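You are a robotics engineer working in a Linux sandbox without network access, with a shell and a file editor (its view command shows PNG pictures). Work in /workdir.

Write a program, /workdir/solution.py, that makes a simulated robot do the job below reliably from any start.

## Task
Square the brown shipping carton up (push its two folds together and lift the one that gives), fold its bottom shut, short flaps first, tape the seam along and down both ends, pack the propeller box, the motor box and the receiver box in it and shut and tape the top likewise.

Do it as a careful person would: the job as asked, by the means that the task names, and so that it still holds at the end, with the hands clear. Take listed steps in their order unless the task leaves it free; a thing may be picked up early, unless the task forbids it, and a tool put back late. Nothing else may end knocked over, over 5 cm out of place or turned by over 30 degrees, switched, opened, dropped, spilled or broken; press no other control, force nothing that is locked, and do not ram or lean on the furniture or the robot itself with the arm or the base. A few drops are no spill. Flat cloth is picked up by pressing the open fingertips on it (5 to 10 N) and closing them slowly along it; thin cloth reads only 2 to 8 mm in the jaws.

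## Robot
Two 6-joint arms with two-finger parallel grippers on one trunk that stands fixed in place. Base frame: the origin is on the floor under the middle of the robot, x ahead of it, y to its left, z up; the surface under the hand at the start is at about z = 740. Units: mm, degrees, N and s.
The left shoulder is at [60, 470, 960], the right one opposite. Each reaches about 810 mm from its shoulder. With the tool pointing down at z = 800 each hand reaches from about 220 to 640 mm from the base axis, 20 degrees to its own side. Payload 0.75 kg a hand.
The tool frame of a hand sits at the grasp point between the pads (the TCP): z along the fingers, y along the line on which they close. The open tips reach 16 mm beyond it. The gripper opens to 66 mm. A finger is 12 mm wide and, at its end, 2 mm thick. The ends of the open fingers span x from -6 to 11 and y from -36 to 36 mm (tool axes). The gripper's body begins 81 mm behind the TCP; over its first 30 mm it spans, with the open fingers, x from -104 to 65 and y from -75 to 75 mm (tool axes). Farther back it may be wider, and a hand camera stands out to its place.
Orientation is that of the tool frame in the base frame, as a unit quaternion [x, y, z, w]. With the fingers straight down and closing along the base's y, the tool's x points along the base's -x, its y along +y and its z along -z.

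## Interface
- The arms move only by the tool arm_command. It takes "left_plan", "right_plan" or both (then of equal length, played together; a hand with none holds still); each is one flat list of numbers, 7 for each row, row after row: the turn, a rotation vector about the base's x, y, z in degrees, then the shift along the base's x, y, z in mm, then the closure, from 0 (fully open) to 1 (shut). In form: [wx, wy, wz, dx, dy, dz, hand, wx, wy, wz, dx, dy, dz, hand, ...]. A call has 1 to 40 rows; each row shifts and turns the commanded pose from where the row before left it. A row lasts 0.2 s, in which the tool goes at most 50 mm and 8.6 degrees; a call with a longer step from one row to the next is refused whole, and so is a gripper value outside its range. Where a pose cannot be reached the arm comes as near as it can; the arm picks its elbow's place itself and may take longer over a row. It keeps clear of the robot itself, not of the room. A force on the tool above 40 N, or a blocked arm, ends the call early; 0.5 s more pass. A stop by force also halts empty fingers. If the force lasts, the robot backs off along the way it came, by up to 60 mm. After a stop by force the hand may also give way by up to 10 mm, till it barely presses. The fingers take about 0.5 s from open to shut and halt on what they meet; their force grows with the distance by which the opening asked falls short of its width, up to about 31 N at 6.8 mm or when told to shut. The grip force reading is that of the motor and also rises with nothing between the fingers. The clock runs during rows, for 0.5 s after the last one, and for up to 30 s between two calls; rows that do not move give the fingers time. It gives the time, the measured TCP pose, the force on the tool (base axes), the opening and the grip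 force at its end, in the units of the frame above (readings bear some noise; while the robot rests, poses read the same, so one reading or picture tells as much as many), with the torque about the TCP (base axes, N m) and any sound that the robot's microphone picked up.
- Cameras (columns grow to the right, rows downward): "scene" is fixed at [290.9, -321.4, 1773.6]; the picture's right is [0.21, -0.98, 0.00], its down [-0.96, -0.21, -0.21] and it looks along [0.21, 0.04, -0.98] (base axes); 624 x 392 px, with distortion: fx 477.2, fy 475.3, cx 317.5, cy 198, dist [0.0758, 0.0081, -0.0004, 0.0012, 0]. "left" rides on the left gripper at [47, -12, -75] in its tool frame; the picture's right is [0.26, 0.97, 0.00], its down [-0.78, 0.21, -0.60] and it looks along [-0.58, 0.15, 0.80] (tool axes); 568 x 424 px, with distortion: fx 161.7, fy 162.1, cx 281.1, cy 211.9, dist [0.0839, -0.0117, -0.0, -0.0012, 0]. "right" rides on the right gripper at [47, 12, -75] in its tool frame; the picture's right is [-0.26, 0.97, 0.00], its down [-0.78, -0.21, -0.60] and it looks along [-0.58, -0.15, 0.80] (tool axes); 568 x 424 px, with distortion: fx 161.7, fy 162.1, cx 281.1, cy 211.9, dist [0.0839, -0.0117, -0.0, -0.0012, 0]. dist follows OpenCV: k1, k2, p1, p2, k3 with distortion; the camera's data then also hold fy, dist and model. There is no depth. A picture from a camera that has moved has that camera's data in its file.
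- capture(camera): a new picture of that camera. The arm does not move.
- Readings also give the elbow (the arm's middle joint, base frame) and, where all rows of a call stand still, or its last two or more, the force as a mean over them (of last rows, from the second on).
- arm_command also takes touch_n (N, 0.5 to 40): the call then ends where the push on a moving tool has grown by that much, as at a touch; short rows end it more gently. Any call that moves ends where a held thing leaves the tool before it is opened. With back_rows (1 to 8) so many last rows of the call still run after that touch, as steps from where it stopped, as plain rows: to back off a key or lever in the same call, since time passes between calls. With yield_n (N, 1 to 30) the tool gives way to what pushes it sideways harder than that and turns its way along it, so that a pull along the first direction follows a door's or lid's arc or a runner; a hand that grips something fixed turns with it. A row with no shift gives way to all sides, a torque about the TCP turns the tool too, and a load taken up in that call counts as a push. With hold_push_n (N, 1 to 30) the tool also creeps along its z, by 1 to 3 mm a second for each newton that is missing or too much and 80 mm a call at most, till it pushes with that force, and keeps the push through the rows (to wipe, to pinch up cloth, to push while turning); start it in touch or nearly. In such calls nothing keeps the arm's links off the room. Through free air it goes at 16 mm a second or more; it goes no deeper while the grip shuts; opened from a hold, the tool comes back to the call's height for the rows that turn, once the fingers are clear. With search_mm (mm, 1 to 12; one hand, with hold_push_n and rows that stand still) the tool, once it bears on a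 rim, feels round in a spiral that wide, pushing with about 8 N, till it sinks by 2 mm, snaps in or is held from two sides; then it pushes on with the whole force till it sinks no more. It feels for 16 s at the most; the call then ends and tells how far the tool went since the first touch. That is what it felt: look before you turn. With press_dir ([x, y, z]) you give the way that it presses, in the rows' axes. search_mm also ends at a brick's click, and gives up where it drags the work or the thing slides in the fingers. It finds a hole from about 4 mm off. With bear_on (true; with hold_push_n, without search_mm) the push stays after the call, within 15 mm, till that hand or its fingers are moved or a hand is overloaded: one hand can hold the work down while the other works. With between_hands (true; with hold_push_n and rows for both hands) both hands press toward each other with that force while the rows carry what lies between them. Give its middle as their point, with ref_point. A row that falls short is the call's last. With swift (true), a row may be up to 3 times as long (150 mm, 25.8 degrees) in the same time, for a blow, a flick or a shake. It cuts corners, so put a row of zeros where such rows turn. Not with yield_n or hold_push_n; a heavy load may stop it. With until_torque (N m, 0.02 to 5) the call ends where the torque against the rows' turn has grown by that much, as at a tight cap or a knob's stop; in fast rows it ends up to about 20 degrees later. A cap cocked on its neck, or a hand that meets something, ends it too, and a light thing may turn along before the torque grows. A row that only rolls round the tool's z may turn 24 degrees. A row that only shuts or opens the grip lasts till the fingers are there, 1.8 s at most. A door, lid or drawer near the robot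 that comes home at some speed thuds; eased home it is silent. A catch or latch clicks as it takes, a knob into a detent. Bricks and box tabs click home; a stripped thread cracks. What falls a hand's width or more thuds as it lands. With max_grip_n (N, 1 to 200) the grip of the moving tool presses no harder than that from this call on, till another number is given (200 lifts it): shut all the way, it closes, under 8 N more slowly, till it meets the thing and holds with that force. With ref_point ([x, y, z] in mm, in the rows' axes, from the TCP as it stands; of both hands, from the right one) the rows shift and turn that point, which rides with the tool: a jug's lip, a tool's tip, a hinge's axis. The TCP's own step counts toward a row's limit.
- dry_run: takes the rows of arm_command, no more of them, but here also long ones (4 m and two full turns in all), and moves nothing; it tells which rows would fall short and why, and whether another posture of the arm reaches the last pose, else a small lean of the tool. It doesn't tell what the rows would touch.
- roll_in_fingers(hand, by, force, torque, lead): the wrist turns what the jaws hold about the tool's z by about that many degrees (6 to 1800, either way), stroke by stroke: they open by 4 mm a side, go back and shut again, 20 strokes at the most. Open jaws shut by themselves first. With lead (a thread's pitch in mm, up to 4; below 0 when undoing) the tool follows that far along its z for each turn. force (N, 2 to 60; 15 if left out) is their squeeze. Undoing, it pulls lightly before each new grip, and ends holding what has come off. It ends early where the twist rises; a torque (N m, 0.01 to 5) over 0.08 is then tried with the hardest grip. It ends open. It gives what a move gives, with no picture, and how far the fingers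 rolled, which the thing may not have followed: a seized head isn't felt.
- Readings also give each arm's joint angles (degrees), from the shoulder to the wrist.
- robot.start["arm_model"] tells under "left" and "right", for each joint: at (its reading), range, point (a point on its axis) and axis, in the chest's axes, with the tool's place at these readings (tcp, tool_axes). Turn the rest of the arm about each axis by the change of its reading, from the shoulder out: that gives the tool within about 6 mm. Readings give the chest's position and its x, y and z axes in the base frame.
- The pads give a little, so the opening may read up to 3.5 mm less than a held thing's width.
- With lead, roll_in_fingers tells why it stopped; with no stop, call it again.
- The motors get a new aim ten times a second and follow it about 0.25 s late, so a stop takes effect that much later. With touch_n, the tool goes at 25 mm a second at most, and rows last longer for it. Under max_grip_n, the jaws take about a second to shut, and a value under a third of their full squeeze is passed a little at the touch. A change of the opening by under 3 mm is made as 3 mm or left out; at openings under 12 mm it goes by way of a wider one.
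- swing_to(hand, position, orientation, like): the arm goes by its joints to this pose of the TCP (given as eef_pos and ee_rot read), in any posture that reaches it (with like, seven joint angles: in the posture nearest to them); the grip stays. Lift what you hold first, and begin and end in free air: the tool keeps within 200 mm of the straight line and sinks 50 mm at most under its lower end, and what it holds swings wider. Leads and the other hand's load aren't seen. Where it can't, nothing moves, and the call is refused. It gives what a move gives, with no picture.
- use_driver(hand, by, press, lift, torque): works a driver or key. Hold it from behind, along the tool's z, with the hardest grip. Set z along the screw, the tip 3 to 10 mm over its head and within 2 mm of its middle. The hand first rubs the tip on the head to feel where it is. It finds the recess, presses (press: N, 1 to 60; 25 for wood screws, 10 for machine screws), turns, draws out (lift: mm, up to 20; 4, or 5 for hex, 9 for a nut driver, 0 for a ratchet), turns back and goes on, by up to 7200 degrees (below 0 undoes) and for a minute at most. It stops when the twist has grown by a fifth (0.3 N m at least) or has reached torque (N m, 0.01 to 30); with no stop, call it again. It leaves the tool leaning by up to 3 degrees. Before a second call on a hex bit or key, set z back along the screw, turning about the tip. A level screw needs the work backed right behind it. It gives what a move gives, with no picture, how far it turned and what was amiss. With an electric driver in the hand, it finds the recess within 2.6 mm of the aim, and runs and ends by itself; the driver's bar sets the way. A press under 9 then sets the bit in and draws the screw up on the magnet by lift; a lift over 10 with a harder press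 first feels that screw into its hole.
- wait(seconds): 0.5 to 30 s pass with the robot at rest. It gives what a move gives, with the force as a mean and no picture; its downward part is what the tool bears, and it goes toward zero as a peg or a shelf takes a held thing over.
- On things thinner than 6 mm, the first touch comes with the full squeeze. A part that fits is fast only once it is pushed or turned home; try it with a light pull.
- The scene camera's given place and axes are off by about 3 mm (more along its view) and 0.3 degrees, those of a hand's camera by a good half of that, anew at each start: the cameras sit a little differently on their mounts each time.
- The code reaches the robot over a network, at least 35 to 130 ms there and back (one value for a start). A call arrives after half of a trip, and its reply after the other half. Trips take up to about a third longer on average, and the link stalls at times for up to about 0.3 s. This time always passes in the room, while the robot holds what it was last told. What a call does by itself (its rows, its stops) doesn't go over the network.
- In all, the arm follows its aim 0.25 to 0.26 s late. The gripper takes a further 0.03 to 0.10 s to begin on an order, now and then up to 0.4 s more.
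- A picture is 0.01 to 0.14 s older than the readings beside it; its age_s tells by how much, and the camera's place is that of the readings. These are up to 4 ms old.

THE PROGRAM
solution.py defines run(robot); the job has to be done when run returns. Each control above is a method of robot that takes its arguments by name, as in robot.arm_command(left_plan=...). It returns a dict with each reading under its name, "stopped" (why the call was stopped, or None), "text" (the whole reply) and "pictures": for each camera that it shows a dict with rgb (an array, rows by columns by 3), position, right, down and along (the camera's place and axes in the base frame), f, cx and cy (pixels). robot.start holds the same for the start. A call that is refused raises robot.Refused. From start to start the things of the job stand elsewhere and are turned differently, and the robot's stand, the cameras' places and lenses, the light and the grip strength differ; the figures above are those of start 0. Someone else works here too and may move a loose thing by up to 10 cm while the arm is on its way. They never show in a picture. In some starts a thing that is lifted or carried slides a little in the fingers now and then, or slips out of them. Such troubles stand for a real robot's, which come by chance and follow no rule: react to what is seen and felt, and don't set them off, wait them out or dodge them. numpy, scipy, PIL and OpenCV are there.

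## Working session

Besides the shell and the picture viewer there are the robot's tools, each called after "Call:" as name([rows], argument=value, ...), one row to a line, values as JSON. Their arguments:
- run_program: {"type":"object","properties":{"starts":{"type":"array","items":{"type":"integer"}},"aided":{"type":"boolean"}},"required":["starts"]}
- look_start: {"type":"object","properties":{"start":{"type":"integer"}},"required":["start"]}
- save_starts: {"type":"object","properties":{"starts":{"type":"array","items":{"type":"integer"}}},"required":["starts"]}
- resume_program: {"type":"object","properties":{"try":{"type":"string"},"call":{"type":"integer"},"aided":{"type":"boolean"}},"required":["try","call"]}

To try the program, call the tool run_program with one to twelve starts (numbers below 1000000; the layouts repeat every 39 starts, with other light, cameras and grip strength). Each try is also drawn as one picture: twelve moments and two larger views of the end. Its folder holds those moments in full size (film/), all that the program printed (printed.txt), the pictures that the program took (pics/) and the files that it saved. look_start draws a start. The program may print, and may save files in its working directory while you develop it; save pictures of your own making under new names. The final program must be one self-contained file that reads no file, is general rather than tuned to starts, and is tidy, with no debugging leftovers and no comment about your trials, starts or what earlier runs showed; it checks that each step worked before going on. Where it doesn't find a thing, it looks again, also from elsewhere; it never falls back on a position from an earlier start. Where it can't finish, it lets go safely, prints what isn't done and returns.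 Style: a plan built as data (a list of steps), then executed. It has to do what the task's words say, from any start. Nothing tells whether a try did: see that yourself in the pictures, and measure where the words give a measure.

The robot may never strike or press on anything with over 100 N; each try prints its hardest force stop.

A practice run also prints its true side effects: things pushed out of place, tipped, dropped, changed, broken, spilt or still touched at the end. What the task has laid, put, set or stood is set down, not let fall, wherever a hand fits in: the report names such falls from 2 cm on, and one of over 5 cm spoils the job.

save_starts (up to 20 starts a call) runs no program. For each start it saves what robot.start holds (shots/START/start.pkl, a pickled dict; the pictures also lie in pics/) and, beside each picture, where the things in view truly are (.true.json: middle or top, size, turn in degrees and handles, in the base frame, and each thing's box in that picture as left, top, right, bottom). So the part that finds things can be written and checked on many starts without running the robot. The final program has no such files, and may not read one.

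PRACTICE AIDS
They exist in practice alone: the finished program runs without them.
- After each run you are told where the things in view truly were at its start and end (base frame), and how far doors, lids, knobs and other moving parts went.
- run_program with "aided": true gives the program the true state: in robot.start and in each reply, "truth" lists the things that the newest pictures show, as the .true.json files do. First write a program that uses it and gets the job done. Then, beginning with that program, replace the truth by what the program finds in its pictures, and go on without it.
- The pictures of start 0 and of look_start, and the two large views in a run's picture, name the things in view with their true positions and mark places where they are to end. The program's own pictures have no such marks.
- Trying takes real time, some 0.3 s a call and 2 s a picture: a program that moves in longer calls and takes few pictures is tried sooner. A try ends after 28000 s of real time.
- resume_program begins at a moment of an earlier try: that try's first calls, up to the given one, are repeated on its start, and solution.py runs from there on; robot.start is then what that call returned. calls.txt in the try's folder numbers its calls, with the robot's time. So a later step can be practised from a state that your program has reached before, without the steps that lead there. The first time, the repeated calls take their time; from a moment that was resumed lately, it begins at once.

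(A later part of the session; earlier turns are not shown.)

```bash
cd /workdir; cat dev/head.txt; cat dev/core.py
```

```text
"""Square a flat carton up, shut and tape its bottom, pack three boxes in it, and shut and tape its top.

The work is the list PLAN at the end of this file. Units are mm, degrees and N, in the robot's base frame.
"""
import math
from collections import namedtuple
from contextlib import suppress
from itertools import chain, product

import cv2
import numpy as np
from scipy.optimize import least_squares
from scipy.spatial.transform import Rotation

A = np.array
X, Y, Z = np.eye(3)
norm = np.linalg.norm
TABLE = 740.0
HANDS = ("left", "right")


class Trouble(Exception):
    """A step did not work."""


# ---------------------------------------------------------------- geometry

def unit(v):
    return A(v, float) / norm(v)


def level(v):
    return unit(v * A([1, 1, 0]))


def cs(deg):
    return math.cos(math.radians(deg)), math.sin(math.radians(deg))


def wrap(deg, period=360):
    return (deg + period / 2) % period - period / 2


def turn(vector):
    return Rotation.from_rotvec(np.radians(vector)).as_matrix()


def rotvec(R):
    return np.degrees(Rotation.from_matrix(R).as_rotvec())


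def heading(deg):
    return A([*cs(deg), 0])


def bearing(v):
    return math.degrees(math.atan2(v[1], v[0]))


def at(p, z):
    return A([p[0], p[1], z], float)


def tool(z, y):
    """Tool axes with the fingers along z, closing as nearly as possible along y."""
    z = unit(z)
    y = unit(y - z * (y @ z))
    return np.column_stack([np.cross(y, z), y, z])


def lowest(R, width=66):
    """How far the fingertips reach below the grasp point."""
    return -min(R[2] @ [x, y * (width / 2 + 3), 16] for x in (-3, 10) for y in (-1, 1))


def leaning(toward, lean, y):
    """Tool axes that point down, the tips swung by lean toward a level direction."""
    k, s = cs(lean)
    return tool(s * toward - k * Z, y)


# ---------------------------------------------------------------- arms

SHOULDER = {"left": A([60, 470, 960.0]), "right": A([60, -470, 960.0])}
UPPER_ARM, FOREARM, HAND, TIP, SPAN = A([59.5, 0, 300]), 300.0, 199.8, 16.0, 66.0
LIMITS = A([[-175, -104, 2, -175, -105, -175], [175, 70, 178, 175, 126, 175]])
FRICTION = A([0.12, 0.58, 0.47, 0.22, 0.25, 0.18])
SAG = A([0, 0.7, 0.5, 0, 0, 0])
COMPLIANCE = A([0.8, 0.22, 0.26, 1.2, 0.4, 1.2])
NO_PUSH = np.zeros(3)


def forward(hand, q):
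    upper = turn(Z * q[0]) @ turn(Y * q[1])
    fore = upper @ turn(Y * q[2])
    R = fore @ turn(Z * q[3]) @ turn(Y * q[4]) @ turn(Z * q[5])
    return SHOULDER[hand] + upper @ UPPER_ARM + FOREARM * fore[:, 2] + HAND * R[:, 2], R


def inverse(hand, p, R, near=None):
    """Joint angles for a pose (wrist bent down, or nearest to near); None if out of reach."""
    w = p - HAND * R[:, 2] - SHOULDER[hand]
    d, up = norm(w), norm(UPPER_ARM)
    if not 100 < d < up + FOREARM - 1:
        return None
    crank = math.atan2(UPPER_ARM[0], UPPER_ARM[2])
    pitch = math.atan2(norm(w[:2]), w[2]) - math.acos((up ** 2 + d * d - FOREARM ** 2) / (2 * up * d))
    elbow = math.pi - math.acos((up ** 2 + FOREARM ** 2 - d * d) / (2 * up * FOREARM))
    arm = np.degrees([math.atan2(w[1], w[0]), pitch - crank, elbow + crank])
    M = (turn(Z * arm[0]) @ turn(Y * (arm[1] + arm[2]))).T @ R
    wrist = np.degrees([math.atan2(M[1, 2], M[0, 2]), math.acos(np.clip(M[2, 2], -1, 1)),
                        math.atan2(M[2, 1], -M[2, 0])])
    flipped = wrap(wrist * [1, -1, 1] + [180, 0, 180])
    if near is not None and abs(wrap(flipped - near[3:])).sum() < abs(wrap(wrist - near[3:])).sum():
        wrist = flipped
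    return np.r_[arm, wrist]


def give(hand, q, forces):
    """By how many degrees the joints give when the hand exerts forces, each at a point in tool axes."""
    forces = [(point, force) for point, force in forces if force.any()]
    if not forces:
        return np.zeros(6)
    poses = [forward(hand, q + step) for step in np.eye(7, 6)]
    work = A([sum((p + R @ point) @ force for point, force in forces) for p, R in poses])
    return COMPLIANCE * (work[:6] - work[6]) / math.radians(1000)


def ease(hand, p, R):
    """Degrees by which a pose keeps clear of the joint limits and of a straight wrist."""
    q = inverse(hand, p, R)
    if q is None:
        return -99
    return min(*(q - LIMITS[0]), *(LIMITS[1] - q), q[2] - 40, 168 - q[2], q[4] - 8, 160 - abs(q[3]))


class Arm:
    """One arm: its readings, and the rows that lead it to a pose despite sag and joint friction."""
    push, point, weight, bent = NO_PUSH, NO_PUSH, (NO_PUSH, NO_PUSH), np.zeros(6)

    def __init__(self, hand, reply):
        self.hand, self.offset = hand, np.zeros(6)
        self.read(reply)
        self.sag, self.side, self.grip, self.push = SAG.copy(), np.zeros(6), 0.0, NO_PUSH
        self.command = forward(hand, self.q - SAG)
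        self.aim, self.goal = self.q, (self.p, self.R)

    def read(self, reply):
        hand = self.hand
        self.width, self.force = reply[hand + "_width"], A(reply[hand + "_wrist_force"])
        joints = A(reply[hand + "_joint angles"])[[0, 1, 3, 4, 5, 6]]
        if hand == "left":
            joints = joints * [-1, 1, 1, -1, 1, -1]
        q = inverse(hand, A(reply[hand + "_eef_pos"]), Rotation.from_quat(reply[hand + "_ee_rot"]).as_matrix(), joints)
        self.q = (joints if q is None else q) + self.offset
        self.p, self.R = forward(hand, self.q)

    def correct(self, by):
        """Take into account that the joints truly stand by this much beyond their readings."""
        self.offset, self.q, self.aim = self.offset + by, self.q + by, self.aim + by
        self.goal = self.p, self.R = forward(self.hand, self.q)

    def solve(self, p, R, near):
        q = inverse(self.hand, p, R, near)
        if q is None or (q < LIMITS[0]).any() or (q > LIMITS[1]).any():
            raise Trouble(f"the {self.hand} hand cannot reach {p.round()}")
        return q

    def line(self, q0, p, R, steps):
        """Joint angles along the straight way from q0 to a pose."""
        p0, R0 = forward(self.hand, q0)
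        way = [q0]
        for t in np.arange(1, steps + 1) / steps:
            way.append(self.solve(p0 + t * (p - p0), turn(t * rotvec(R @ R0.T)) @ R0, way[-1]))
            if abs(way[-1] - way[-2]).max() > 60:
                raise Trouble(f"the {self.hand} wrist would whip round near {p.round()}")
        return way[1:]

    def row(self, q, grip, push):
        bent = give(self.hand, q, [(self.point, push), self.weight])
        loaded = q + bent
        self.side = np.clip(self.side + (loaded - self.aim - self.bent) / 0.08, -1, 1)
        self.aim, self.bent, self.grip, self.push = q, bent, grip, push
        (p0, R0), (p, R) = self.command, forward(self.hand, loaded - self.offset - self.sag + FRICTION * self.side)
        step = np.r_[rotvec(R @ R0.T), p - p0]
        step /= max(1, norm(step[:3]) / 8.5, norm(step[3:]) / 49)
        self.command = p0 + step[3:], turn(step[:3]) @ R0
        return [*step, grip]

    def learn(self):
        """After a move through free air: take what is left of the error for sag."""
        gain = 0.5 if norm(self.p - self.goal[0]) < 6 else 0.85
        self.sag = np.clip(self.sag + gain * wrap(self.q - self.aim) * (abs(self.side) > 0.9), SAG - 1.5, SAG + 1.5)
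        if abs(self.q[4]) < 15:
            self.sag[[3, 5]] = 0
        self.aim = self.q

    def halt(self):
        self.command, self.goal = forward(self.hand, self.q - self.offset), (self.p, self.R)
        self.aim, self.side, self.bent, self.push = self.q, np.zeros(6), np.zeros(6), NO_PUSH


class Body:
    """Both arms. A waypoint is (position, axes, closure, force to exert); None keeps what the one before had."""

    def __init__(self, robot):
        self.robot = robot
        self.arms = {hand: Arm(hand, robot.start) for hand in HANDS}

    def __getitem__(self, hand):
        return self.arms[hand]

    def rows(self, plans, speed, by_joints):
        count = max(map(len, plans.values()))
        state = {hand: (self[hand].aim, *self[hand].goal, self[hand].grip, self[hand].push) for hand in plans}
        ways = {hand: [] for hand in plans}
        for i in range(count):
            targets, steps = {}, 1
            for hand, plan in plans.items():
                q0, *old = state[hand]
                new = (*plan[min(i, len(plan) - 1)], None, None, None)
                p, R, grip, push = targets[hand] = [o if n is None else n for o, n in zip(old, new)]
                poses = [forward(hand, q0), (p, R)]
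                steps = max(steps, math.ceil(norm(push - old[3]) / 5))
                if by_joints:
                    poses = [forward(hand, q) for q in np.linspace(q0, self[hand].solve(p, R, None), 9)]
                for (p0, R0), (p1, R1) in zip(poses, poses[1:]):
                    need = max(norm(p1 - p0) / speed, norm(rotvec(R1 @ R0.T)) / min(6.5, 1.5 + speed / 4))
                    steps = max(steps, math.ceil(need * (len(poses) - 1) - 1e-3))
            for hand, (p, R, grip, push) in targets.items():
                arm, (q0, *_, push0) = self[hand], state[hand]
                way = np.linspace(q0, arm.solve(p, R, None), steps + 1)[1:] if by_joints else arm.line(q0, p, R, steps)
                ways[hand] += [(q, grip, f) for q, f in zip(way, np.linspace(push0, push, steps + 1)[1:])]
                state[hand] = way[-1], p, R, grip, push
        for hand in plans:
            self[hand].goal = state[hand][1:3]
        return {hand: [self[hand].row(*step) for step in way] for hand, way in ways.items()}

    def move(self, speed=36, hold=0, by_joints=False, free=False, **plans):
        """Play waypoints at speed mm a row."""
        rows = self.rows({h: p if isinstance(p, list) else [p] for h, p in plans.items()}, speed, by_joints)
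        for hand in rows:
            rows[hand] += [[0] * 6 + [self[hand].grip]] * hold
        self.heard = []
        for first in range(0, len(rows[hand]), 40):
            reply = self.robot.arm_command(
                **{h + "_plan": [float(v) for row in r[first:first + 40] for v in row] for h, r in rows.items()})
            self.heard += str(reply.get("heard") or "").replace(",", " ").split()
            if reply["stopped"]:
                break
        for hand, arm in self.arms.items():
            arm.read(reply)
            if reply["stopped"]:
                arm.halt()
            elif hand in rows and free:
                arm.learn()
        self.log(reply, plans)  #D
        if reply["stopped"]:
            raise Trouble(reply["stopped"])

    def log(self, reply, plans): pass  #D
#D
    def go(self, within=2.5, **how):
        """Move through free air and make up for what is left of the error."""
        self.move(free=True, **how)
        for _ in range(2):
            off = {h: (None,) for h in HANDS if h in how and self.lag(h) > within}
            if off:
                self.move(speed=3, free=True, **off)

    def lag(self, *hands):
        """How far the worst of these hands is from where it was sent."""
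        return max(norm(self[hand].p - self[hand].goal[0]) for hand in hands)

    def shift(self, hand, by, grip=None, push=None):
        """The waypoint that lies by a step from the hand's last one."""
        return self[hand].goal[0] + by, None, grip, push
```

```bash
cd /workdir; sed -n 1,400p dev/job.py
```

```text
from eye import *  #D
# ---------------------------------------------------------------- poses and ways

SIDE = {"left": 1, "right": -1}
AWAY = {hand: (A([240, 440 * SIDE[hand], 1050.0]), leaning(X, 10, Y)) for hand in HANDS}
BOX_LOOKOUTS = [(290, 190), (400, 220), (270, 90), (300, 330)]
GUN_LOOKOUTS = [(290, -570), (330, -400), (330, -700)]
CARTON_LOOKOUTS = [(270, -230), (380, -330)]
INSIDE_LOOKOUTS = [(340, 40), (390, 70)]


def lookout(x, y):
    """A pose from which a hand's camera looks down on the table."""
    return A([x, y, 1000.0]), leaning(X, -20, Y), 0


def survey_poses(hand, middle, gaze, count=5):
    """Poses on the hand's own side that show it the flat carton, with the wrist set as differently as may be."""
    rng, options = np.random.default_rng(0), []
    while len(options) < 40:
        p = rng.uniform([250, 140, 900], [390, 240, 990]) * [1, SIDE[hand], 1] + max(middle[1], -230) * Y
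        toward = turn(Z * rng.uniform(-60, 60)) @ level(middle - SHOULDER[hand])
        R = leaning(toward, rng.uniform(0, 55), turn(Z * rng.uniform(-100, 100)) @ np.cross(Z, toward))
        if R @ gaze @ unit(middle - p) > 0.87 and ease(hand, p, R) > 12:
            options.append((inverse(hand, p, R), p, R))
    chosen = options[:1]
    while len(chosen) < count:
        chosen.append(max(options, key=lambda o: min(norm((o[0] - c[0]) * [2, 2, 2, 1, 2, 0.7]) for c in chosen)))
    return [pose[1:] for pose in sorted(chosen, key=lambda c: c[0][5])]


def pressing(spot, yaw, lean, width=SPAN):
    """Pose in which both fingertips stand on a spot, leaning toward a bearing."""
    R = leaning(heading(yaw), lean, heading(yaw + 90))
    return at(spot - TIP * R[:, 2], spot[2] + lowest(R, width)), R, 1 - width / SPAN


def reaching(hand, spot, width=SPAN, yaw=None):
    """The pose for pressing on a spot that leans away from the shoulder no more than the reach asks."""
    yaw = bearing(spot - SHOULDER[hand]) if yaw is None else yaw
    return max((pressing(spot, yaw, lean, width) for lean in range(0, 65, 5)), key=lambda pose: min(ease(hand, *pose[:2]), 12))


# Where along the carton the hands pinch its long bottom flaps, how far from the crease, and how they are fanned there.
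BACK_AT, FRONT_AT, PINCH, BACK_FAN, FRONT_FAN = 175, 88, 78, 4, 28


def flap_grip(hinge, axes, outward, bend, fan, reach):
    """Pose for pinching a long bottom flap; outward is +1 for the back one and -1 for the front one."""
    u, n, h = axes.T
    k, s = cs(bend)
    along, normal = -k * n + outward * s * h, s * n + outward * k * h
    k, s = cs(fan)
    return hinge + reach * along, tool(-k * along - outward * s * u, -normal)


HAND_BODY = A([block((-28, 28), (-69, 69), (-81, -60)), block((-35, 35), (-78, 78), (-105, -81)),
               block((-104, -30), (-22, 22), (-145, -100)), block((35, 65), (-27, 27), (-100, -65)),
               block((-32, 32), (-35, 35), (-215, -105))])
FINGERS = A([block((-8, 12), (-42, 42), (-20, 16)), block((-22, 22), (-60, 60), (-60, -20))])
HAND_SKIN = skin(HAND_BODY)


def room(hand, p, R, solids):
    """How well a pose keeps clear of the arm's limits and the hand's body of the solids; below 0 it won't do."""
    worth = ease(hand, p, R)
    if worth < 0:
        return worth
    return min(worth, distance(p + HAND_SKIN @ R.T, np.concatenate([solids, FURNITURE])) - 6)


def limb(hand, q, load):
    """The solids of a forearm and its hand with what it holds."""
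    p, R = forward(hand, q)
    forearm = A([block((-30, 30), (-30, 30), (-FOREARM, 0))])
    return np.concatenate([placed(np.concatenate([HAND_BODY, FINGERS, *load]), p, R),
                           placed(forearm, p - HAND * R[:, 2], turn(Z * q[0]) @ turn(Y * (q[1] + q[2])))])


def route(hand, start, end, load, solids):
    """Joint angles to pass through so that the arm gets from start to end clear of the solids."""
    index, weights, _ = rim(limb(hand, start, load), 30)

    def gap(q):
        return distance(np.einsum("ni,nij->nj", weights, limb(hand, q, load)[index]), solids)

    def clear(a, b, need=30):
        count = int(abs((b - a) * [1, 1, 1, 0.6, 0.6, 0.3]).max() / 2.5) + 2
        for q in rng.permutation(np.linspace(a, b, count)):
            if gap(q) < min(need, *(0.8 * g + norm((q - e)[:5]) / 3 for e, g in ends)):
                return False
        return True

    rng, ends = np.random.default_rng(0), [(q, gap(q)) for q in (start, end)]
    if clear(start, end):
        return [end]
    for need, spread in product((30, 12), np.linspace(0.3, 2.5, 300)):
        vias = np.linspace(start, end, 4)[1:3] + spread * (rng.normal(size=(2, 6)) * 7 + rng.normal(size=6) * 10 - [0, 12, 0, 0, 0, 0])
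        way = [start, *vias, end]
        if all(q[4] > 15 and ease(hand, *forward(hand, q)) > 0 for q in vias) and all(clear(a, b, need) for a, b in zip(way, way[1:])):
            return way[1:]
    raise Trouble(f"the {hand} hand finds no free way")


def wall_lookouts(hand, mount, spot, outward, solids):
    """Poses, the best first, in which a hand's camera sees a spot on a wall above its fingers."""
    place, axes = mount
    options = []
    for swing, rise, reach, roll in product((0, -25, 25, -50, 50), (20, 35, 50), (140, 190), range(0, 360, 30)):
        back = -slant(bearing(-outward) + swing, 90 - rise)
        R = turn(roll * back) @ tool(-back, Z) @ tool(axes @ [0, -0.5, 1], Y).T
        eye = spot + reach * back
        p = eye - R @ place
        if ease(hand, p, R) > 10 and entry(solids, eye, A([spot + 4 * outward - 20 * Z - eye]))[0] > 1:
            free = distance(skin(limb(hand, inverse(hand, p, R), []), 30), solids)
            if free > 15:
                options.append((min(free, 30) + 15 * back @ outward, p, R))
    return [option[1:] for option in sorted(options, key=lambda option: -option[0])]


def slant(yaw, lean):
    k, s = cs(lean)
    return s * heading(yaw) - k * Z


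GUN_GRIP = A([-53, -18, -6.0])
GUN_TOOL = tool(slant(0, 50), -Y)
GUN = A([block((-154, -24), (-29, -5), (-18, 18)), block((-18, 93), (-48, 63), (-29, 25)), block((93, 154), (-63, -15), (-29, 25))])


def gun_way(place, spin):
    """Over the gun, at its handle, and up with it; the hand is turned by spin about the handle."""
    p, axes = at(place, GUN_HEIGHT - 7) + turn(Z * place[2]) @ [GUN_GRIP[0] + 1, -17, 0], turn(Z * (place[2] + spin))
    return [(p + axes @ [ahead, 0, up], axes @ tool(slant(0, lean), -Y)) for ahead, up, lean in (
        (-20, 90, 35), (0, 0, 35), (5, 50, 35), (20, 100, 42), (60, 200, 54))]


def easy_gun_way(place):
    """The way to the gun with the least spin that keeps the forearm's roll within its range, or None."""
    for spin in range(0, 27, 3):
        way = gun_way(place, spin)
        if all(ease("right", *pose) > 5 and inverse("right", *pose)[3] > 0 for pose in way):
            return way
    return None


def handy_gun_place(place):
    """The nearest place at which the gun can be taken up with ease."""
    steps = sorted(A(list(product(range(-160, 161, 20), range(-160, 161, 20), range(-90, 91, 6)))), key=lambda step: apart(step, 0 * step))
    doubts = (10, 10, -6), (10, -10, 6)
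    return next((goal for goal in place + steps if goal[0] > 380 and all(easy_gun_way(goal + doubt) for doubt in doubts)), place)


def handle_grip(place, lean):
    """Pose for holding the gun's handle from above."""
    axes = turn(Z * place[2])
    return at(place, GUN_HEIGHT - 5) + axes @ [-62, -17, 0], axes @ tool(slant(0, lean), Y)


def gun_pose(roller, travel, pitch, grip=GUN_GRIP, hand=GUN_TOOL):
    k, s = cs(pitch)
    axes = np.column_stack([-k * travel - s * Z, k * Z - s * travel, np.cross(Z, travel)])
    return roller + axes @ (grip - ROLLER), axes @ hand


# The roller's way over the carton: along the seam, above the top, the gun's pitch, the push along and the push up.
START_WALL = [(-135, -43, 88, 6, 0), (-135, -26, 84, 6, 0), (-135, -8, 76, 5, 0), (-133, 6, 68, 2.5, 0),
              (-116, 14, 61, 1.5, 0), (-106, 9, 60, 2, -5), (-94, 9, 60, 3, -8.5), (-90, 9, 60, 0, -3)]
SEAM = [(-80, 9, 52, 3, -8), (-50, 9, 42, 3, -7.5), (-15, 9, 38, 3, -7.5), (20, 9, 36, 3, -7.5), (52, 9, 34, 3, -7.5),
        (80, 9, 31, 3, -6.5), (95, 10, 29, 2.5, -5), (106, 11, 27, 2, -2)]
CORNER = [(124, 9, 25, 0, -2), (137, 0, 23, -1, -1), (130, -10, 22, -5.5, -1)]
WIDE_CORNER = [(150, -2, 23, 0, 0), (147, -14, 22, 0, -1), (130, -14, 22, -5.5, -1)]
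END_WALL = [(127, -24, 22, -7, -1), (127, -38, 22, -7, -1)]
CUT = [(129, -37, 34, -7, 0), (134, -37, 45, -7, 0), (138, -37, 56, -7, 0), (143, -37, 68, -6, 0)]


def wall_grips(place, height, roll, push=0, gap=0):
    """Both hands' open fingertips on the long walls, rolled about the line between them."""
    across, grips = heading(place[2] + 90), {}
    for hand, side in SIDE.items():
        inward = side * across
        R = turn(roll * across) @ tool(inward, np.cross(inward, Z)) @ turn(-9 * cs(roll)[0] * Y)
        grips[hand] = at(place, height) - (SHORT / 2 + BOARD + gap) * inward - R @ [3.5, 0, TIP], R, 0, push * inward
    return grips


def box_grip(foot, yaw, size, lean, along):
    """Pose for holding a box whose underside's middle is at foot; the camera is on the side away from yaw."""
    axes = turn(Z * yaw)
    return foot + axes @ [along, 0, size[2] - 8], axes @ tool(slant(0, lean), Y)


def drags(hand, size, place):
    """Ways to draw a box toward the left shoulder, by its end or from behind: first and last pose, closure, pull, merit."""
    foot = at(place, TABLE)
    home, out = bearing(SHOULDER["left"] - foot), level(foot - SHOULDER[hand])
    for yaw, lean in product((place[2], place[2] + 180), (20, 30, 40, 45, 50)):
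        p, R = box_grip(foot, yaw, size, lean, 22 - size[0] / 2)
        for swing, length in product((0, 25, 50), (60, 110)):
            pull = length * heading(home + swing)
            yield (p, R), (p + pull, R), 0, pull, 3
        R, end = (leaning(out, angle, np.cross(Z, out)) for angle in (lean, lean - 18))
        normal = heading(yaw + 90)
        beyond, pull = size[1] / 2 + 15 + 8 * (R[:, 2] @ normal) / -R[2, 2], -85 * normal
        for along in (-34, -17, 0, 17, 34):
            tips = foot + along * heading(yaw) + beyond * normal + (size[2] - 8) * Z
            yield (tips - R @ [3.5, 0, TIP], R), (tips + pull - 6 * Z - end @ [3.5, 0, TIP], end), 0.9, pull, -abs(along) / 10


# The boxes go across the middle of the carton, two below and one on top, so that the short flaps can swing past them.
# For each: the hand's lean and how far from the box's middle it holds, then the box's way (along, across, up).
PACKING = {"receiver box": ((14, 31), [(-10, -20, 205), (-25, -24, 50), (-25, -24, 7)]),
           "propeller box": ((25, 46), [(12, 0, 205), (33, 3, 60), (33, 7, 12), (24.5, 7, 8)]),
           "motor box": ((15, 20), [(4, -10, 205), (4, -10, 65), (4, -10, 41)])}
PLAIN_GRIPS = [(10, 0), (0, 0), (20, 0), (30, 0), (30, -20)]


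def apart(a, b, period=360):
    """How far two places differ, a degree counting as 2 mm."""
    return math.hypot(*(a[:2] - b[:2]), 2 * wrap(a[2] - b[2], period))


def together(stages):
    return {hand: [stage[hand] for stage in stages] for hand in HANDS}


# Where both hands reach the carton for each kind of work, and how that place moves with each mm the table stands farther off.
STATIONS = {"flat": ((431, 35, -88), (1, 0)), "short flaps": ((352, 30, -131), (0.5, 0.6)), "seam": ((370, -100, 160), (0.8, 0)),
            "turning": ((400, -30, 180), (0.3, 0)), "packing": ((380, 0, 180), (0.6, 0))}
NUDGE = 42
CARTON_DOUBT = (20, 20, 8, 10, 8, 8, 8, 8)


# ---------------------------------------------------------------- the job

class Job:
    """What is known of the scene, the steps of the work and their checks."""

    def __init__(self, robot):
        self.robot, self.body = robot, Body(robot)
        self.eyes = Eyes(robot, self.body)
        self.flat = self.carton = self.gun = self.leaflet = None  # where the things were last seen
        self.boxes, self.parked = {}, set()
        self.loads = {hand: [] for hand in HANDS}  # the solids that each hand carries, in its axes
        self.held = self.put = self.gun_home = self.edges = self.top = None
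        self.upright = self.stroked = self.handled = False
        self.ahead, self.nudged, self.drift, self.slip = 0, 0, 0, np.zeros(6)

    def station(self, name):
        place, drift = STATIONS[name]
        place = place + self.ahead * A([*drift, 0])
        if self.carton is not None:
            place[2] = self.carton[2] + wrap(place[2] - self.carton[2])
        return place

    def rim_middle(self):
        return at(self.carton, TABLE + 2 * HINGE_LONG + (0 if self.upright else FLAP))

    def fixtures(self):
        return FURNITURE if self.leaflet is None else np.concatenate([FURNITURE, leaflet(self.leaflet)])

    def obstacles(self, but=None):
        parts = [self.fixtures()]
        if self.flat is not None:
            parts.append(blank(self.flat) if self.carton is None else standing(self.carton, self.upright))
        parts += [lying(BOXES[name].size, place) for name, place in self.boxes.items() if name != but]
        if self.gun is not None and not self.loads["right"]:
            parts.append(placed(GUN, at(self.gun, GUN_HEIGHT), turn(Z * self.gun[2])))
        return np.concatenate(parts)

    def travel(self, within=9, **goals):
        """Take the hands to far poses, one after the other, round whatever is in the way."""
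        body = self.body
        for hand, (p, R, *rest) in goals.items():
            other = HANDS[hand == "left"]
            solids = np.concatenate([self.obstacles(), limb(other, body[other].q, self.loads[other])])
            way = route(hand, body[hand].aim, body[hand].solve(p, R, None), self.loads[hand], solids)
            body.go(**{hand: [(*forward(hand, q), *rest[:1]) for q in way]}, by_joints=True, within=within)

    def approach(self, within=9, **goals):
        """Take the hands to the carton, and make sure that it is still there when they arrive."""
        place = self.carton
        self.travel(within, **goals)
        arms = np.concatenate([limb(hand, self.body[hand].q, self.loads[hand]) for hand in HANDS])
        fit = match(lambda values: standing(values, self.upright), place, CARTON_DOUBT, [(self.eyes.look(), 0, 0)],
                    windows=(20, 14, 10, 6, 4, 3, 2), hiding=arms)
        print('    glimpse', fit.values[:4] - place[:4], round(fit.share, 2))  #D
        if fit.share < 0.5 or apart(fit.values, place) > 14:
            self.withdraw(*goals)
            if apart(self.see_carton(), place) > 12:
                raise Trouble("the carton has been moved")
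            self.travel(within, **goals)

    def withdraw(self, *hands):
        """Take hands out of the way and out of the scene camera's view."""
        self.travel(**{hand: AWAY[hand] for hand in hands if norm(self.body[hand].p - AWAY[hand][0]) > 40}, within=99)

    def recover(self):
        """After trouble: ease off, get clear, and set down whatever is still held."""
        body = self.body
        for hand in HANDS:
            arm = body[hand]
            if arm.width < 12:
                self.unload(hand)
            grip = None if self.loads[hand] else max(0, 1 - (arm.width + 22) / SPAN)
            ways = [(arm.p, arm.R, grip, NO_PUSH)], [(arm.p + 50 * Z - 25 * arm.R[:, 2],)], [(arm.p + 50 * Z,)]
            for way in ways:
                with suppress(Trouble):
                    body.move(**{hand: way}, speed=12, hold=2)
                    if way is not ways[0]:
                        break
        if self.loads["left"]:
            self.set_down()
        if self.loads["right"]:
            self.return_gun()
        self.withdraw(*HANDS)

    def unload(self, hand):
        self.loads[hand], self.body[hand].weight, self.body[hand].point = [], (NO_PUSH, NO_PUSH), NO_PUSH

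    # ------------------------------------------------------------ looking

    def views(self, first, hand, places):
        """Pictures to search in, each taken only if the ones before didn't do: from where a hand is, then from elsewhere."""
        if first:
            yield self.eyes.look(first)
        self.withdraw(*(h for h in HANDS if not self.loads[h] and not self.body[h].push.any()))
        yield self.eyes.look()
        for place in places:
            try:
                self.travel(**{hand: lookout(*place)}, within=99)
            except Trouble:
                continue
            yield self.eyes.look(hand)

    def see_blank(self):
        for view in self.views(None, "right", CARTON_LOOKOUTS):
            place = find_blank(view)
            print('   blank', place, self.robot.truth.get('c', {}).get('centre'), self.robot.truth.get('c', {}).get('yaw'))  #D
            if place is not None:
                self.flat = place
                return place
        raise Trouble("the flat carton is not in sight")

    def see_carton(self, spread=CARTON_DOUBT):
        for view in self.views(None, "right", CARTON_LOOKOUTS):
            fit = find_carton(view, self.carton, spread, self.upright)
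            print('   carton', fit.values, round(fit.share, 2))  #D
            if fit.share > 0.5:
                self.carton = fit.values
                return fit.values
        raise Trouble("the carton does not stand as it should")

    def see_box(self, name, hand, *first):
        for view in chain(first, self.views(hand, "left", BOX_LOOKOUTS)):
            place = find_box(BOXES[name], view, self.boxes.get(name), self.fixtures())
            print('   box', name, place, [self.robot.truth.get(name, {}).get(k) for k in ('centre', 'yaw')])  #D
            if place is not None:
                self.boxes[name] = place
                return place
        raise Trouble(f"the {name} is not in sight")

    def see_gun(self, hand, *first):
        for view in chain(first, self.views(hand, "right", GUN_LOOKOUTS)):
            place, share = find_gun(view)
            print('   gun', place, round(share, 2), [self.robot.truth.get('red tape gun', {}).get(k) for k in ('centre', 'yaw')])  #D
            if share > 0.5:
                if self.gun is None or (not self.handled and apart(place, self.gun) > 40):
                    self.gun_home = place
                self.gun, self.handled = place, False
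                return place
        raise Trouble("the tape gun is not in sight")

    def calibrate(self):
        """Show the flat carton to all cameras, to learn how far the readings of the joints are off."""
        body, eyes = self.body, self.eyes
        body.go(**AWAY, by_joints=True, within=99)
        flat, scene = self.see_blank(), eyes.look()
        middle = at(flat, TABLE) + SHORT / 2 * heading(flat[2])
        shots = {hand: [] for hand in HANDS}
        for left, right in zip(*(survey_poses(hand, middle, eyes.mounts[hand][1][:, 2]) for hand in HANDS)):
            body.go(left=left, right=right, by_joints=True, within=99)
            for hand in HANDS:
                shots[hand].append((eyes.look(hand), body[hand].q))
        eyes.calibrate(scene, shots, flat)

    def survey(self):
        body, eyes = self.body, self.eyes
        body.go(left=lookout(*BOX_LOOKOUTS[0]), right=lookout(*GUN_LOOKOUTS[0]), by_joints=True, within=99)
        left, right = eyes.look("left"), eyes.look("right")
        body.go(**AWAY, by_joints=True, within=99)
        scene = eyes.look()
        near, side = np.transpose([table_edges(view) for view in (scene, left, right)])
        self.edges, self.leaflet = (np.median(near), min(side[:2])), find_leaflet(scene)
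        self.ahead = np.clip(self.edges[0] - 260, 0, 40)
        print('   edges', near, side, 'leaflet', self.leaflet)  #D
        self.see_blank()
        self.see_gun(None, right, scene)
        for name in BOXES:
            self.see_box(name, None, scene, left)
```

```bash
cd /workdir; sed -n 400,740p dev/job.py
```

```text
            self.see_box(name, None, scene, left)

    def cramped(self):
        """By how much the leaflet's foot stands nearer than the flat carton's far edge will lie."""
        if self.leaflet is None:
            return 0
        foot = at(self.leaflet, 0) + np.outer(np.linspace(-215, 215, 44), heading(self.leaflet[2]))
        return max(0, STATIONS["flat"][0][0] + self.ahead + 144 - foot[foot[:, 1] > -260, 0].min(initial=999))

    def make_room(self):
        """Ease the leaflet back, by well under 5 cm and only once, where it leaves too little room."""
        body, way = self.body, min(self.cramped() - 8, NUDGE - self.nudged)
        if way > 6:
            back = heading(self.leaflet[2] + 90)
            p, R, grip = pressing(at(self.leaflet, TABLE + 22) + 12 * back, self.leaflet[2] + 90, 20)
            self.travel(right=(p - 20 * back + 40 * Z, R, grip), within=5)
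            body.go(right=(p - 12 * back,), speed=12)
            self.nudged += way
            body.move(right=(p + way * back,), speed=5)
            body.move(right=body.shift("right", 40 * Z - 20 * back), speed=15)
            self.leaflet[:2] += way * back[:2]
            self.withdraw("right")
            seen = find_leaflet(self.eyes.look())
            print('   leaflet', self.leaflet, seen, self.robot.truth.get('leaflet'))  #D
            if seen is not None:
                self.leaflet = seen

    def roomy(self):
        return self.cramped() < 40

    # ------------------------------------------------------------ boxes

    def draw_near(self, name):
        """Drag a box that lies too far off to be lifted."""
        body, size, place = self.body, BOXES[name].size, self.boxes[name]
        solids, away = self.obstacles(name), at(place, 960) - SHOULDER["left"]
        others, options = skin(solids[2:]), []
        for hand in HANDS:
            for first, last, grip, pull, merit in drags(hand, size, place):
                gain, free = norm(away) - norm(away + pull), min(room(hand, *first, solids), room(hand, *last, solids), 10)
                if gain > 30 and free > 1:
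                    crowded = max(0, 15 - distance(others, lying(size, place + pull)))
                    options.append((free + merit + gain / 15 - crowded, hand, first, last, grip, pull))
        if not options:
            raise Trouble(f"the {name} is out of reach")
        _, hand, (p, R), (end, end_axes), grip, pull = max(options, key=lambda option: option[0])
        print('   drag', hand, _, grip, pull)  #D
        self.travel(**{hand: (p + 60 * Z, R, 0)}, within=5)
        seen = self.see_box(name, hand)
        if apart(place, seen, 180) < 20 and norm(body[hand].p - p) < 80:
            off = at(seen - place, 0)
            body.go(**{hand: (p + off + 28 * Z, R, grip)}, speed=15, within=2)
            body.go(**{hand: (p + off,)}, speed=8, within=4)
            body.move(**{hand: (None, None, grip or 1)}, hold=2)
            body.move(**{hand: (end + off, end_axes)}, speed=12)
            body.move(**{hand: body.shift(hand, -0.1 * pull if grip else 0, grip)}, hold=2)
            body.move(**{hand: body.shift(hand, 60 * Z)}, speed=15)
            self.boxes[name] = seen + pull
            self.withdraw(hand)
            self.see_box(name, None)

    def grip_for(self, name, grips):
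        """The best of these grips that the left hand can get on a box as it lies: yaw, lean and where along it. Or None."""
        place, size, solids = self.boxes[name], BOXES[name].size, self.obstacles(name)
        worth, *grip = max((min(room("left", *box_grip(at(place, TABLE), yaw, size, *grip), solids), 14) - rank, yaw, *grip)
                           for yaw in (place[2], place[2] + 180) for rank, grip in enumerate(grips))
        return grip if worth > 3 else None

    def pick(self, name, grips):
        """Take a box up with the left hand."""
        body, size = self.body, BOXES[name].size
        if name not in self.boxes:
            self.see_box(name, None)
        for attempt in range(8):
            place, choice = self.boxes[name], self.grip_for(name, grips)
            if choice is None:
                (self.park if self.grip_for(name, PLAIN_GRIPS) else self.draw_near)(name)
                continue
            yaw, *grip = choice
            p, R = box_grip(at(place, TABLE), yaw, size, *grip)
            self.travel(left=(p + 70 * Z, R, 0), within=5)
            seen = self.see_box(name, "left")
            if apart(place, seen, 180) < 20 and (norm(body["left"].p - p) < 90 or attempt > 3):
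                break
        else:
            raise Trouble(f"the left hand finds no grip on the {name}")
        foot, yaw = at(seen, TABLE), yaw + wrap(seen[2] - place[2], 180)
        p, R = box_grip(foot, yaw, size, *grip)
        if norm(body["left"].p - p) > 110:
            self.travel(left=(p + 70 * Z, R, 0))
        body.go(left=(p + 30 * Z, R), speed=18, within=2)
        body.go(left=(p,), speed=10, within=99)
        if body["left"].p[2] > p[2] + 9:
            raise Trouble(f"the fingers came down on the {name}")
        body.move(left=(None, None, 1), hold=2)
        if abs(body["left"].width - size[1]) > 6:
            raise Trouble(f"the fingers missed the {name}")
        self.loads["left"] = [placed(parcel(size), R.T @ (foot - p), R.T @ turn(Z * yaw))]
        self.held = name, grip
        del self.boxes[name]
        body.move(left=(p + 70 * Z,), speed=18)

    def release(self):
        """Let go of a box that has been set down, and lift the hand off it."""
        body, (name, _) = self.body, self.held
        if body["left"].width < BOXES[name].size[1] - 6:
            raise Trouble(f"the {name} is no longer in the fingers")
        body.move(left=(None, None, 0), hold=2)
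        self.unload("left")
        body.move(left=body.shift("left", 70 * Z), speed=18)

    def set_down(self):
        """Set the box in the hand down at the table's left end, clear of the work."""
        body, (name, grip) = self.body, self.held
        size, (near, side), solids = BOXES[name].size, self.edges, self.obstacles()
        start, row, others = max(near + 10, 235), min(side - 40, 290), skin(solids[2:])
        places = [A([x, y, 0]) for x in np.arange(start + size[0] / 2, 640, 5) for y in np.arange(row, side - 39, 10)]
        for place in sorted(places, key=lambda place: place[0] + 4 * place[1]):
            poses = [box_grip(at(place, TABLE), 0, size, *way) for way in (grip, PACKING[name][0])]
            if distance(others, lying(np.add(size, (24, 50, 0)), place)) > 2 and min(room("left", *pose, solids) for pose in poses) > 4:
                break
        else:
            raise Trouble(f"there is no room for the {name}")
        p, R = poses[0]
        self.travel(left=(p + 65 * Z, R), within=5)
        body.go(left=(p + 14 * Z,), speed=16, within=4)
        body.move(left=(p,), speed=5)
        self.release()
        self.boxes[name] = place
        self.parked.add(name)

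    def park(self, name):
        self.pick(name, PLAIN_GRIPS)
        self.set_down()

    def clear_table(self):
        for name in BOXES.keys() - self.boxes.keys():
            self.see_box(name, None)
        for name in sorted(BOXES.keys() - self.parked, key=lambda name: norm(at(self.boxes[name], 960) - SHOULDER["left"])):
            self.park(name)

    def table_clear(self):
        self.withdraw("left")
        for name in BOXES:
            if self.see_box(name, None)[1] < min(self.edges[1] - 40, 290) - 25:
                self.parked.discard(name)
        return len(self.parked) == len(BOXES)

    def pack(self, name):
        body, (grip, way) = self.body, PACKING[name]
        self.pick(name, [grip])
        yaw = self.carton[2]
        way = [box_grip(at(self.carton, TABLE) + turn(Z * yaw) @ step, yaw + 90, BOXES[name].size, *grip) for step in way]
        self.approach(left=way[0], within=4)
        body.go(left=way[1], speed=16, within=2)
        body.move(left=way[2:], speed=5)
        if norm(body["left"].p - way[-1][0]) > 10:
            raise Trouble(f"the {name} does not go down into the carton")
        self.release()
        self.put = name
        body.move(left=way[0], speed=20)

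    def packed(self, name):
        """Whether the box shows in the carton: by its colour or, under glare, as a patch where it was let go."""
        self.withdraw("left")
        place = self.see_carton()
        shares = (inside_shares(view, BOXES[name], place, PACKING[name][1][-1]) for view in self.views(None, "left", INSIDE_LOOKOUTS))
        return any(coloured > 0.3 or (name == self.put and covered > 0.8) for coloured, covered in shares)

    # ------------------------------------------------------------ squaring up

    def place_blank(self):
        """Drag the flat carton to where both hands reach it."""
        self.carton = None
        body, goal = self.body, self.station("flat") - min(self.cramped(), 18) * X
        for _ in range(4):
            if apart(self.see_blank(), goal) < 14:
                return
            places, solids = np.linspace(self.flat, goal, 5), self.obstacles()
            ways = [[pressing(at(place, TABLE + 12) + turn(Z * place[2]) @ [100, 25, 0], place[2] + swing, lean) for place in places]
                    for lean in (10, 0, 20, 30) for swing in (90, 110, 130, 70, 50)]
            way = max(ways, key=lambda way: min(20, *(room("right", p, R, solids) for p, R, _ in way)))
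            p, R, grip = way[0]
            self.travel(right=(p + 60 * Z, R, grip))
            body.go(right=(p + 10 * Z,), speed=18, within=4)
            body.move(right=[(p,), (p, None, None, -10 * Z)], speed=5)
            rise, push = (body["right"].p[2] - p[2]) * Z, 4 * unit(way[-1][0] - p) - 10 * Z
            body.move(right=[(p + rise, R, None, push) for p, R, _ in way], speed=14)
            body.move(right=[body.shift("right", 0, None, NO_PUSH), body.shift("right", 60 * Z)], speed=20)
            self.flat = goal
            self.withdraw("right")
        raise Trouble("the flat carton does not follow the fingers")

    def opening_grips(self, x, y, yaw, rise, lift, angle, back_bend, front_bend, pull):
        axes = carton_axes(yaw, rise)
        u, n, h = axes.T
        k, s = cs(angle)
        across = SHORT * (k * u + s * h)
        origin = at(A([x + self.ahead / 2, y, 0]) - across / 2, TABLE + lift + (HINGE_LONG + FLAP) * cs(rise)[1])
        hinge = origin - HINGE_LONG * n
        front = flap_grip(hinge + FRONT_AT * u + 2 * h, axes, -1, front_bend, FRONT_FAN, PINCH)
        back = flap_grip(hinge + (BACK_AT - SHORT) * u + across + 5 * h, axes, 1, back_bend, BACK_FAN, PINCH)
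        force = pull * (k * h - s * u)
        return (*front, None, -force), (*back, None, force)

    def catch_flap(self):
        """Hold the flat carton down, and get a finger under the flap of the wall that lies uppermost."""
        body = self.body
        origin, axes = at(self.flat, TABLE), carton_axes(self.flat[2])
        u, n, _ = axes.T
        spot, hold, _ = reaching("left", origin + 125 * u + 15 * n + 12 * Z)
        hinge = origin + BACK_AT * u - HINGE_LONG * n + 11 * Z
        R = flap_grip(hinge, axes, 1, 62, BACK_FAN, 0)[1]
        near_tip = TIP * R[:, 2] + SPAN / 2 * R[:, 1]
        start = at(hinge - (FLAP + 7) * n - near_tip, TABLE + lowest(R))
        body.go(left=(spot + 90 * Z, hold, 0), right=(start + 110 * Z, R, 0), by_joints=True, within=9)
        body.go(left=(spot + 10 * Z,), right=(start + 10 * Z,), within=4)
        body.move(left=[(spot,), (spot, None, None, -15 * Z)], right=[(start,), (start, None, None, -3 * Z)], speed=6)
        start[2] = body["right"].p[2]
        body.move(left=(None, None, None, -15 * Z - 2 * n),
                  right=[(start + 2 * Z, None, None, NO_PUSH), (start + 8 * n + 3.5 * Z,), (start + 10 * n + 5 * Z, None, None, 3 * n)], speed=4)
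        for bend, depth in ((10, 6), (25, 8), (40, 10), (55, 12), (66, 14)):
            k, s = cs(bend)
            edge = hinge + FLAP * (s * Z - k * n)
            push = 2.5 * (k * n - s * Z) + min(4, bend / 7) * (k * Z + s * n)
            body.move(left=(None, None, None, -15 * Z - (push @ n) * n), right=(edge + depth * R[:, 2] - near_tip, None, None, push), speed=9)
        p, R = flap_grip(hinge, axes, 1, 62, BACK_FAN, PINCH)
        body.move(right=(p, R, 1), speed=9, hold=2)
        self.robot.tr()  #D
        if body["right"].width < 1.5:
            raise Trouble("the flap slipped off the finger")

    def pull_open(self):
        """Raise the carton by that flap, take the opposite one, draw the walls apart and stand it on end."""
        body = self.body
        back_off = level(SHOULDER["left"] - body["left"].p)
        body.move(left=[body.shift("left", 0, None, NO_PUSH), body.shift("left", 30 * Z + 30 * back_off),
                        body.shift("left", 150 * Z + 130 * back_off)], right=body.shift("right", 0, None, NO_PUSH))
        (p, R, *_), back = self.opening_grips(345, -85, -88, 45, 2, 2, 42, 0, 0)
        body.go(left=(p - 150 * R[:, 2], R, 0.45), by_joints=True, within=9)
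        body.go(right=back, speed=20)
        body.go(left=(p - 55 * R[:, 2], R, 0.45))
        body.go(left=(p,), speed=12)
        body.move(left=(None, None, 1), hold=3)
        if min(body[hand].width for hand in HANDS) < 1.5:
            raise Trouble("the hands do not hold both flaps")
        stages = [self.opening_grips(*stage) for stage in (
            (338, -82, -92, 50, 10, 10, 35, 0, 1), (335, -80, -97, 55, 16, 20, 30, 0, 2), (335, -80, -105, 64, 20, 33, 27, 3, 3),
            (335, -80, -112, 72, 20, 45, 25, 5, 3), (340, -75, -121, 82, 20, 58, 22, 8, 3), (350, -70, -131, 90, 18, 75, 20, 10, 3),
            (360, -65, -142, 90, 18, 92, 20, 12, 3), (365, -60, -148, 90, 18, 104, 20, 12, 3), (370, -55, -140, 90, 16, 88, 20, 6, 1),
            (375, -50, -131, 90, 12, 74, 20, 2, 0), (375, -50, -131, 90, 1, 74, 20, 2, 0))]
        for part in (stages[:8], stages[8:]):
            body.move(left=[front for front, _ in part], right=[back for _, back in part], speed=12)
            self.robot.tr()  #D
        self.carton = A([375 + self.ahead / 2, -50, -131, 66, 0, 0, -23, 0])
        body.move(left=(None, None, 0.5), right=(None, None, 0.5), hold=3)
        body.move(**{hand: body.shift(hand, -45 * body[hand].R[:, 2]) for hand in HANDS}, speed=15)
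        body.go(**AWAY, by_joints=True, within=99)

    def stands(self):
        guess = A([375, -50, -131, 60, 0, 0, -23, 0.0]) if self.carton is None else self.carton
        fit = find_carton(self.eyes.look(), guess, CARTON_DOUBT, False)
        print('   stands', fit.values, round(fit.share, 2))  #D
        self.carton = fit.values if fit.share > 0.55 else None
        return self.carton is not None

    def fold_grips(self, middle, diagonal, angle, depth, width, push):
        k, s = cs(angle)
        across = A([LONG + SHORT * k, SHORT * s])
        e, bisector = heading(diagonal), heading(diagonal - bearing(across) + angle / 2)
        grips = {}
        for hand, side in SIDE.items():
            R = leaning(side * bisector, 65, np.cross(side * bisector, Z))
            tips = at(middle, TABLE + FLAP + HINGE_LONG) - side * (e * norm(across) / 2 - depth * bisector)
            grips[hand] = tips - TIP * R[:, 2], R, 1 - width / SPAN, side * push * e
        return grips

    def push_folds(self):
        """Push the two folds together, past square, till the carton springs back to square."""
        body, end, goal = self.body, self.station("short flaps") + 36 * Z, 137
        for attempt in range(4):
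            x, y, yaw, rest = self.carton[:4]
            if rest > 89.5:
                break
            k, s = cs(rest)
            start = A([x, y, yaw + bearing([LONG + SHORT * k, SHORT * s])])
            width = 24 + (rest - 63) * 0.6
            if attempt == 0:
                self.approach(**self.fold_grips(start, start[2], rest, -45, width, 0), within=5)
            body.go(**self.fold_grips(start, start[2], rest, -8, width, 0), speed=15, within=3)
            stages = []
            for share in np.linspace(0, 1, 6):
                angle = rest + share * (goal - rest)
                k, s = cs(angle)
                force = min(550, 16 * (angle - rest)) * math.hypot(LONG + SHORT * k, SHORT * s) / (LONG * SHORT * s)
                k, s = cs(angle / 2)
                reach, place = width / 2 / cs(rest / 2)[1] + share, start + share * (end - start)
                stages.append(self.fold_grips(place, place[2], angle, reach * k - 8, 2 * reach * s, force))
            body.move(**together(stages), speed=8)
            self.robot.tr()  #D
            body.move(**self.fold_grips(end, end[2], 88, -10, 48, 0), speed=10)
            body.go(**self.fold_grips(end, end[2], 88, -45, 48, 0), speed=20, within=99)
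            self.carton[:4] = *end[:2], end[2] - 35, 88
            self.carton = find_carton(self.eyes.look(), self.carton, CARTON_DOUBT, False).values
            print('   pushed', self.carton)  #D
            goal = min(goal + 91.5 - self.carton[3], 141)
        self.withdraw(*HANDS)

    def square_up(self):
        if self.carton[3] < 86:
            if apart(self.carton, self.station("short flaps")) > 125:
                self.slide("short flaps")
            self.push_folds()

    def square(self):
        return 86 < self.see_carton()[3] < 98

    # ------------------------------------------------------------ flaps

    def fold_short(self):
        """Bend both short flaps in so far that they spring back to about level."""
        body, yaw, middle = self.body, self.carton[2], self.rim_middle() - HINGE_LONG * Z
        ways = {}
        for hand, side in SIDE.items():
            inward = side * heading(yaw)
            hinge = middle - inward * LONG / 2 + HINGE_SHORT * Z + 3 * heading(yaw + 90)
            ways[hand] = []
            for bend, reach, lean in ((-12, 69, 25), (0, 69, 25), (15, 69, 25), (30, 69, 25), (45, 68, 25), (65, 65, 25), (85, 61, 25),
                                      (105, 57, 23), (130, 55, 15), (160, 55, 2)):
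                k, s = cs(bend)
                normal = s * Z - k * inward
                R = leaning(inward, lean, heading(yaw - 90))
                tip = hinge + reach * (k * Z + s * inward) + (BOARD + 1 + 5.5 * abs(R[:, 0] @ normal)) * normal
                push = np.clip(bend / 35, 0, 1) * 240 / reach * (-normal - 0.6 * max(k, 0) * Z)
                ways[hand].append((tip - R @ [3.5, 0, TIP], R, 0, push))
        self.approach(**{hand: (way[0][0] + 37 * Z, way[0][1], way[0][2]) for hand, way in ways.items()})
        body.go(**{hand: way[0] for hand, way in ways.items()}, speed=20)
        for i in range(1, 6):
            body.move(**{hand: way[i] for hand, way in ways.items()}, speed=7)
            ahead = [side * heading(yaw) @ (body[hand].p - ways[hand][i][0]) for hand, side in SIDE.items()]
            if i == 3 and max(self.carton[[5, 7]]) < 15 and max(ahead) > 6 + 99 * self.robot.fake:
```

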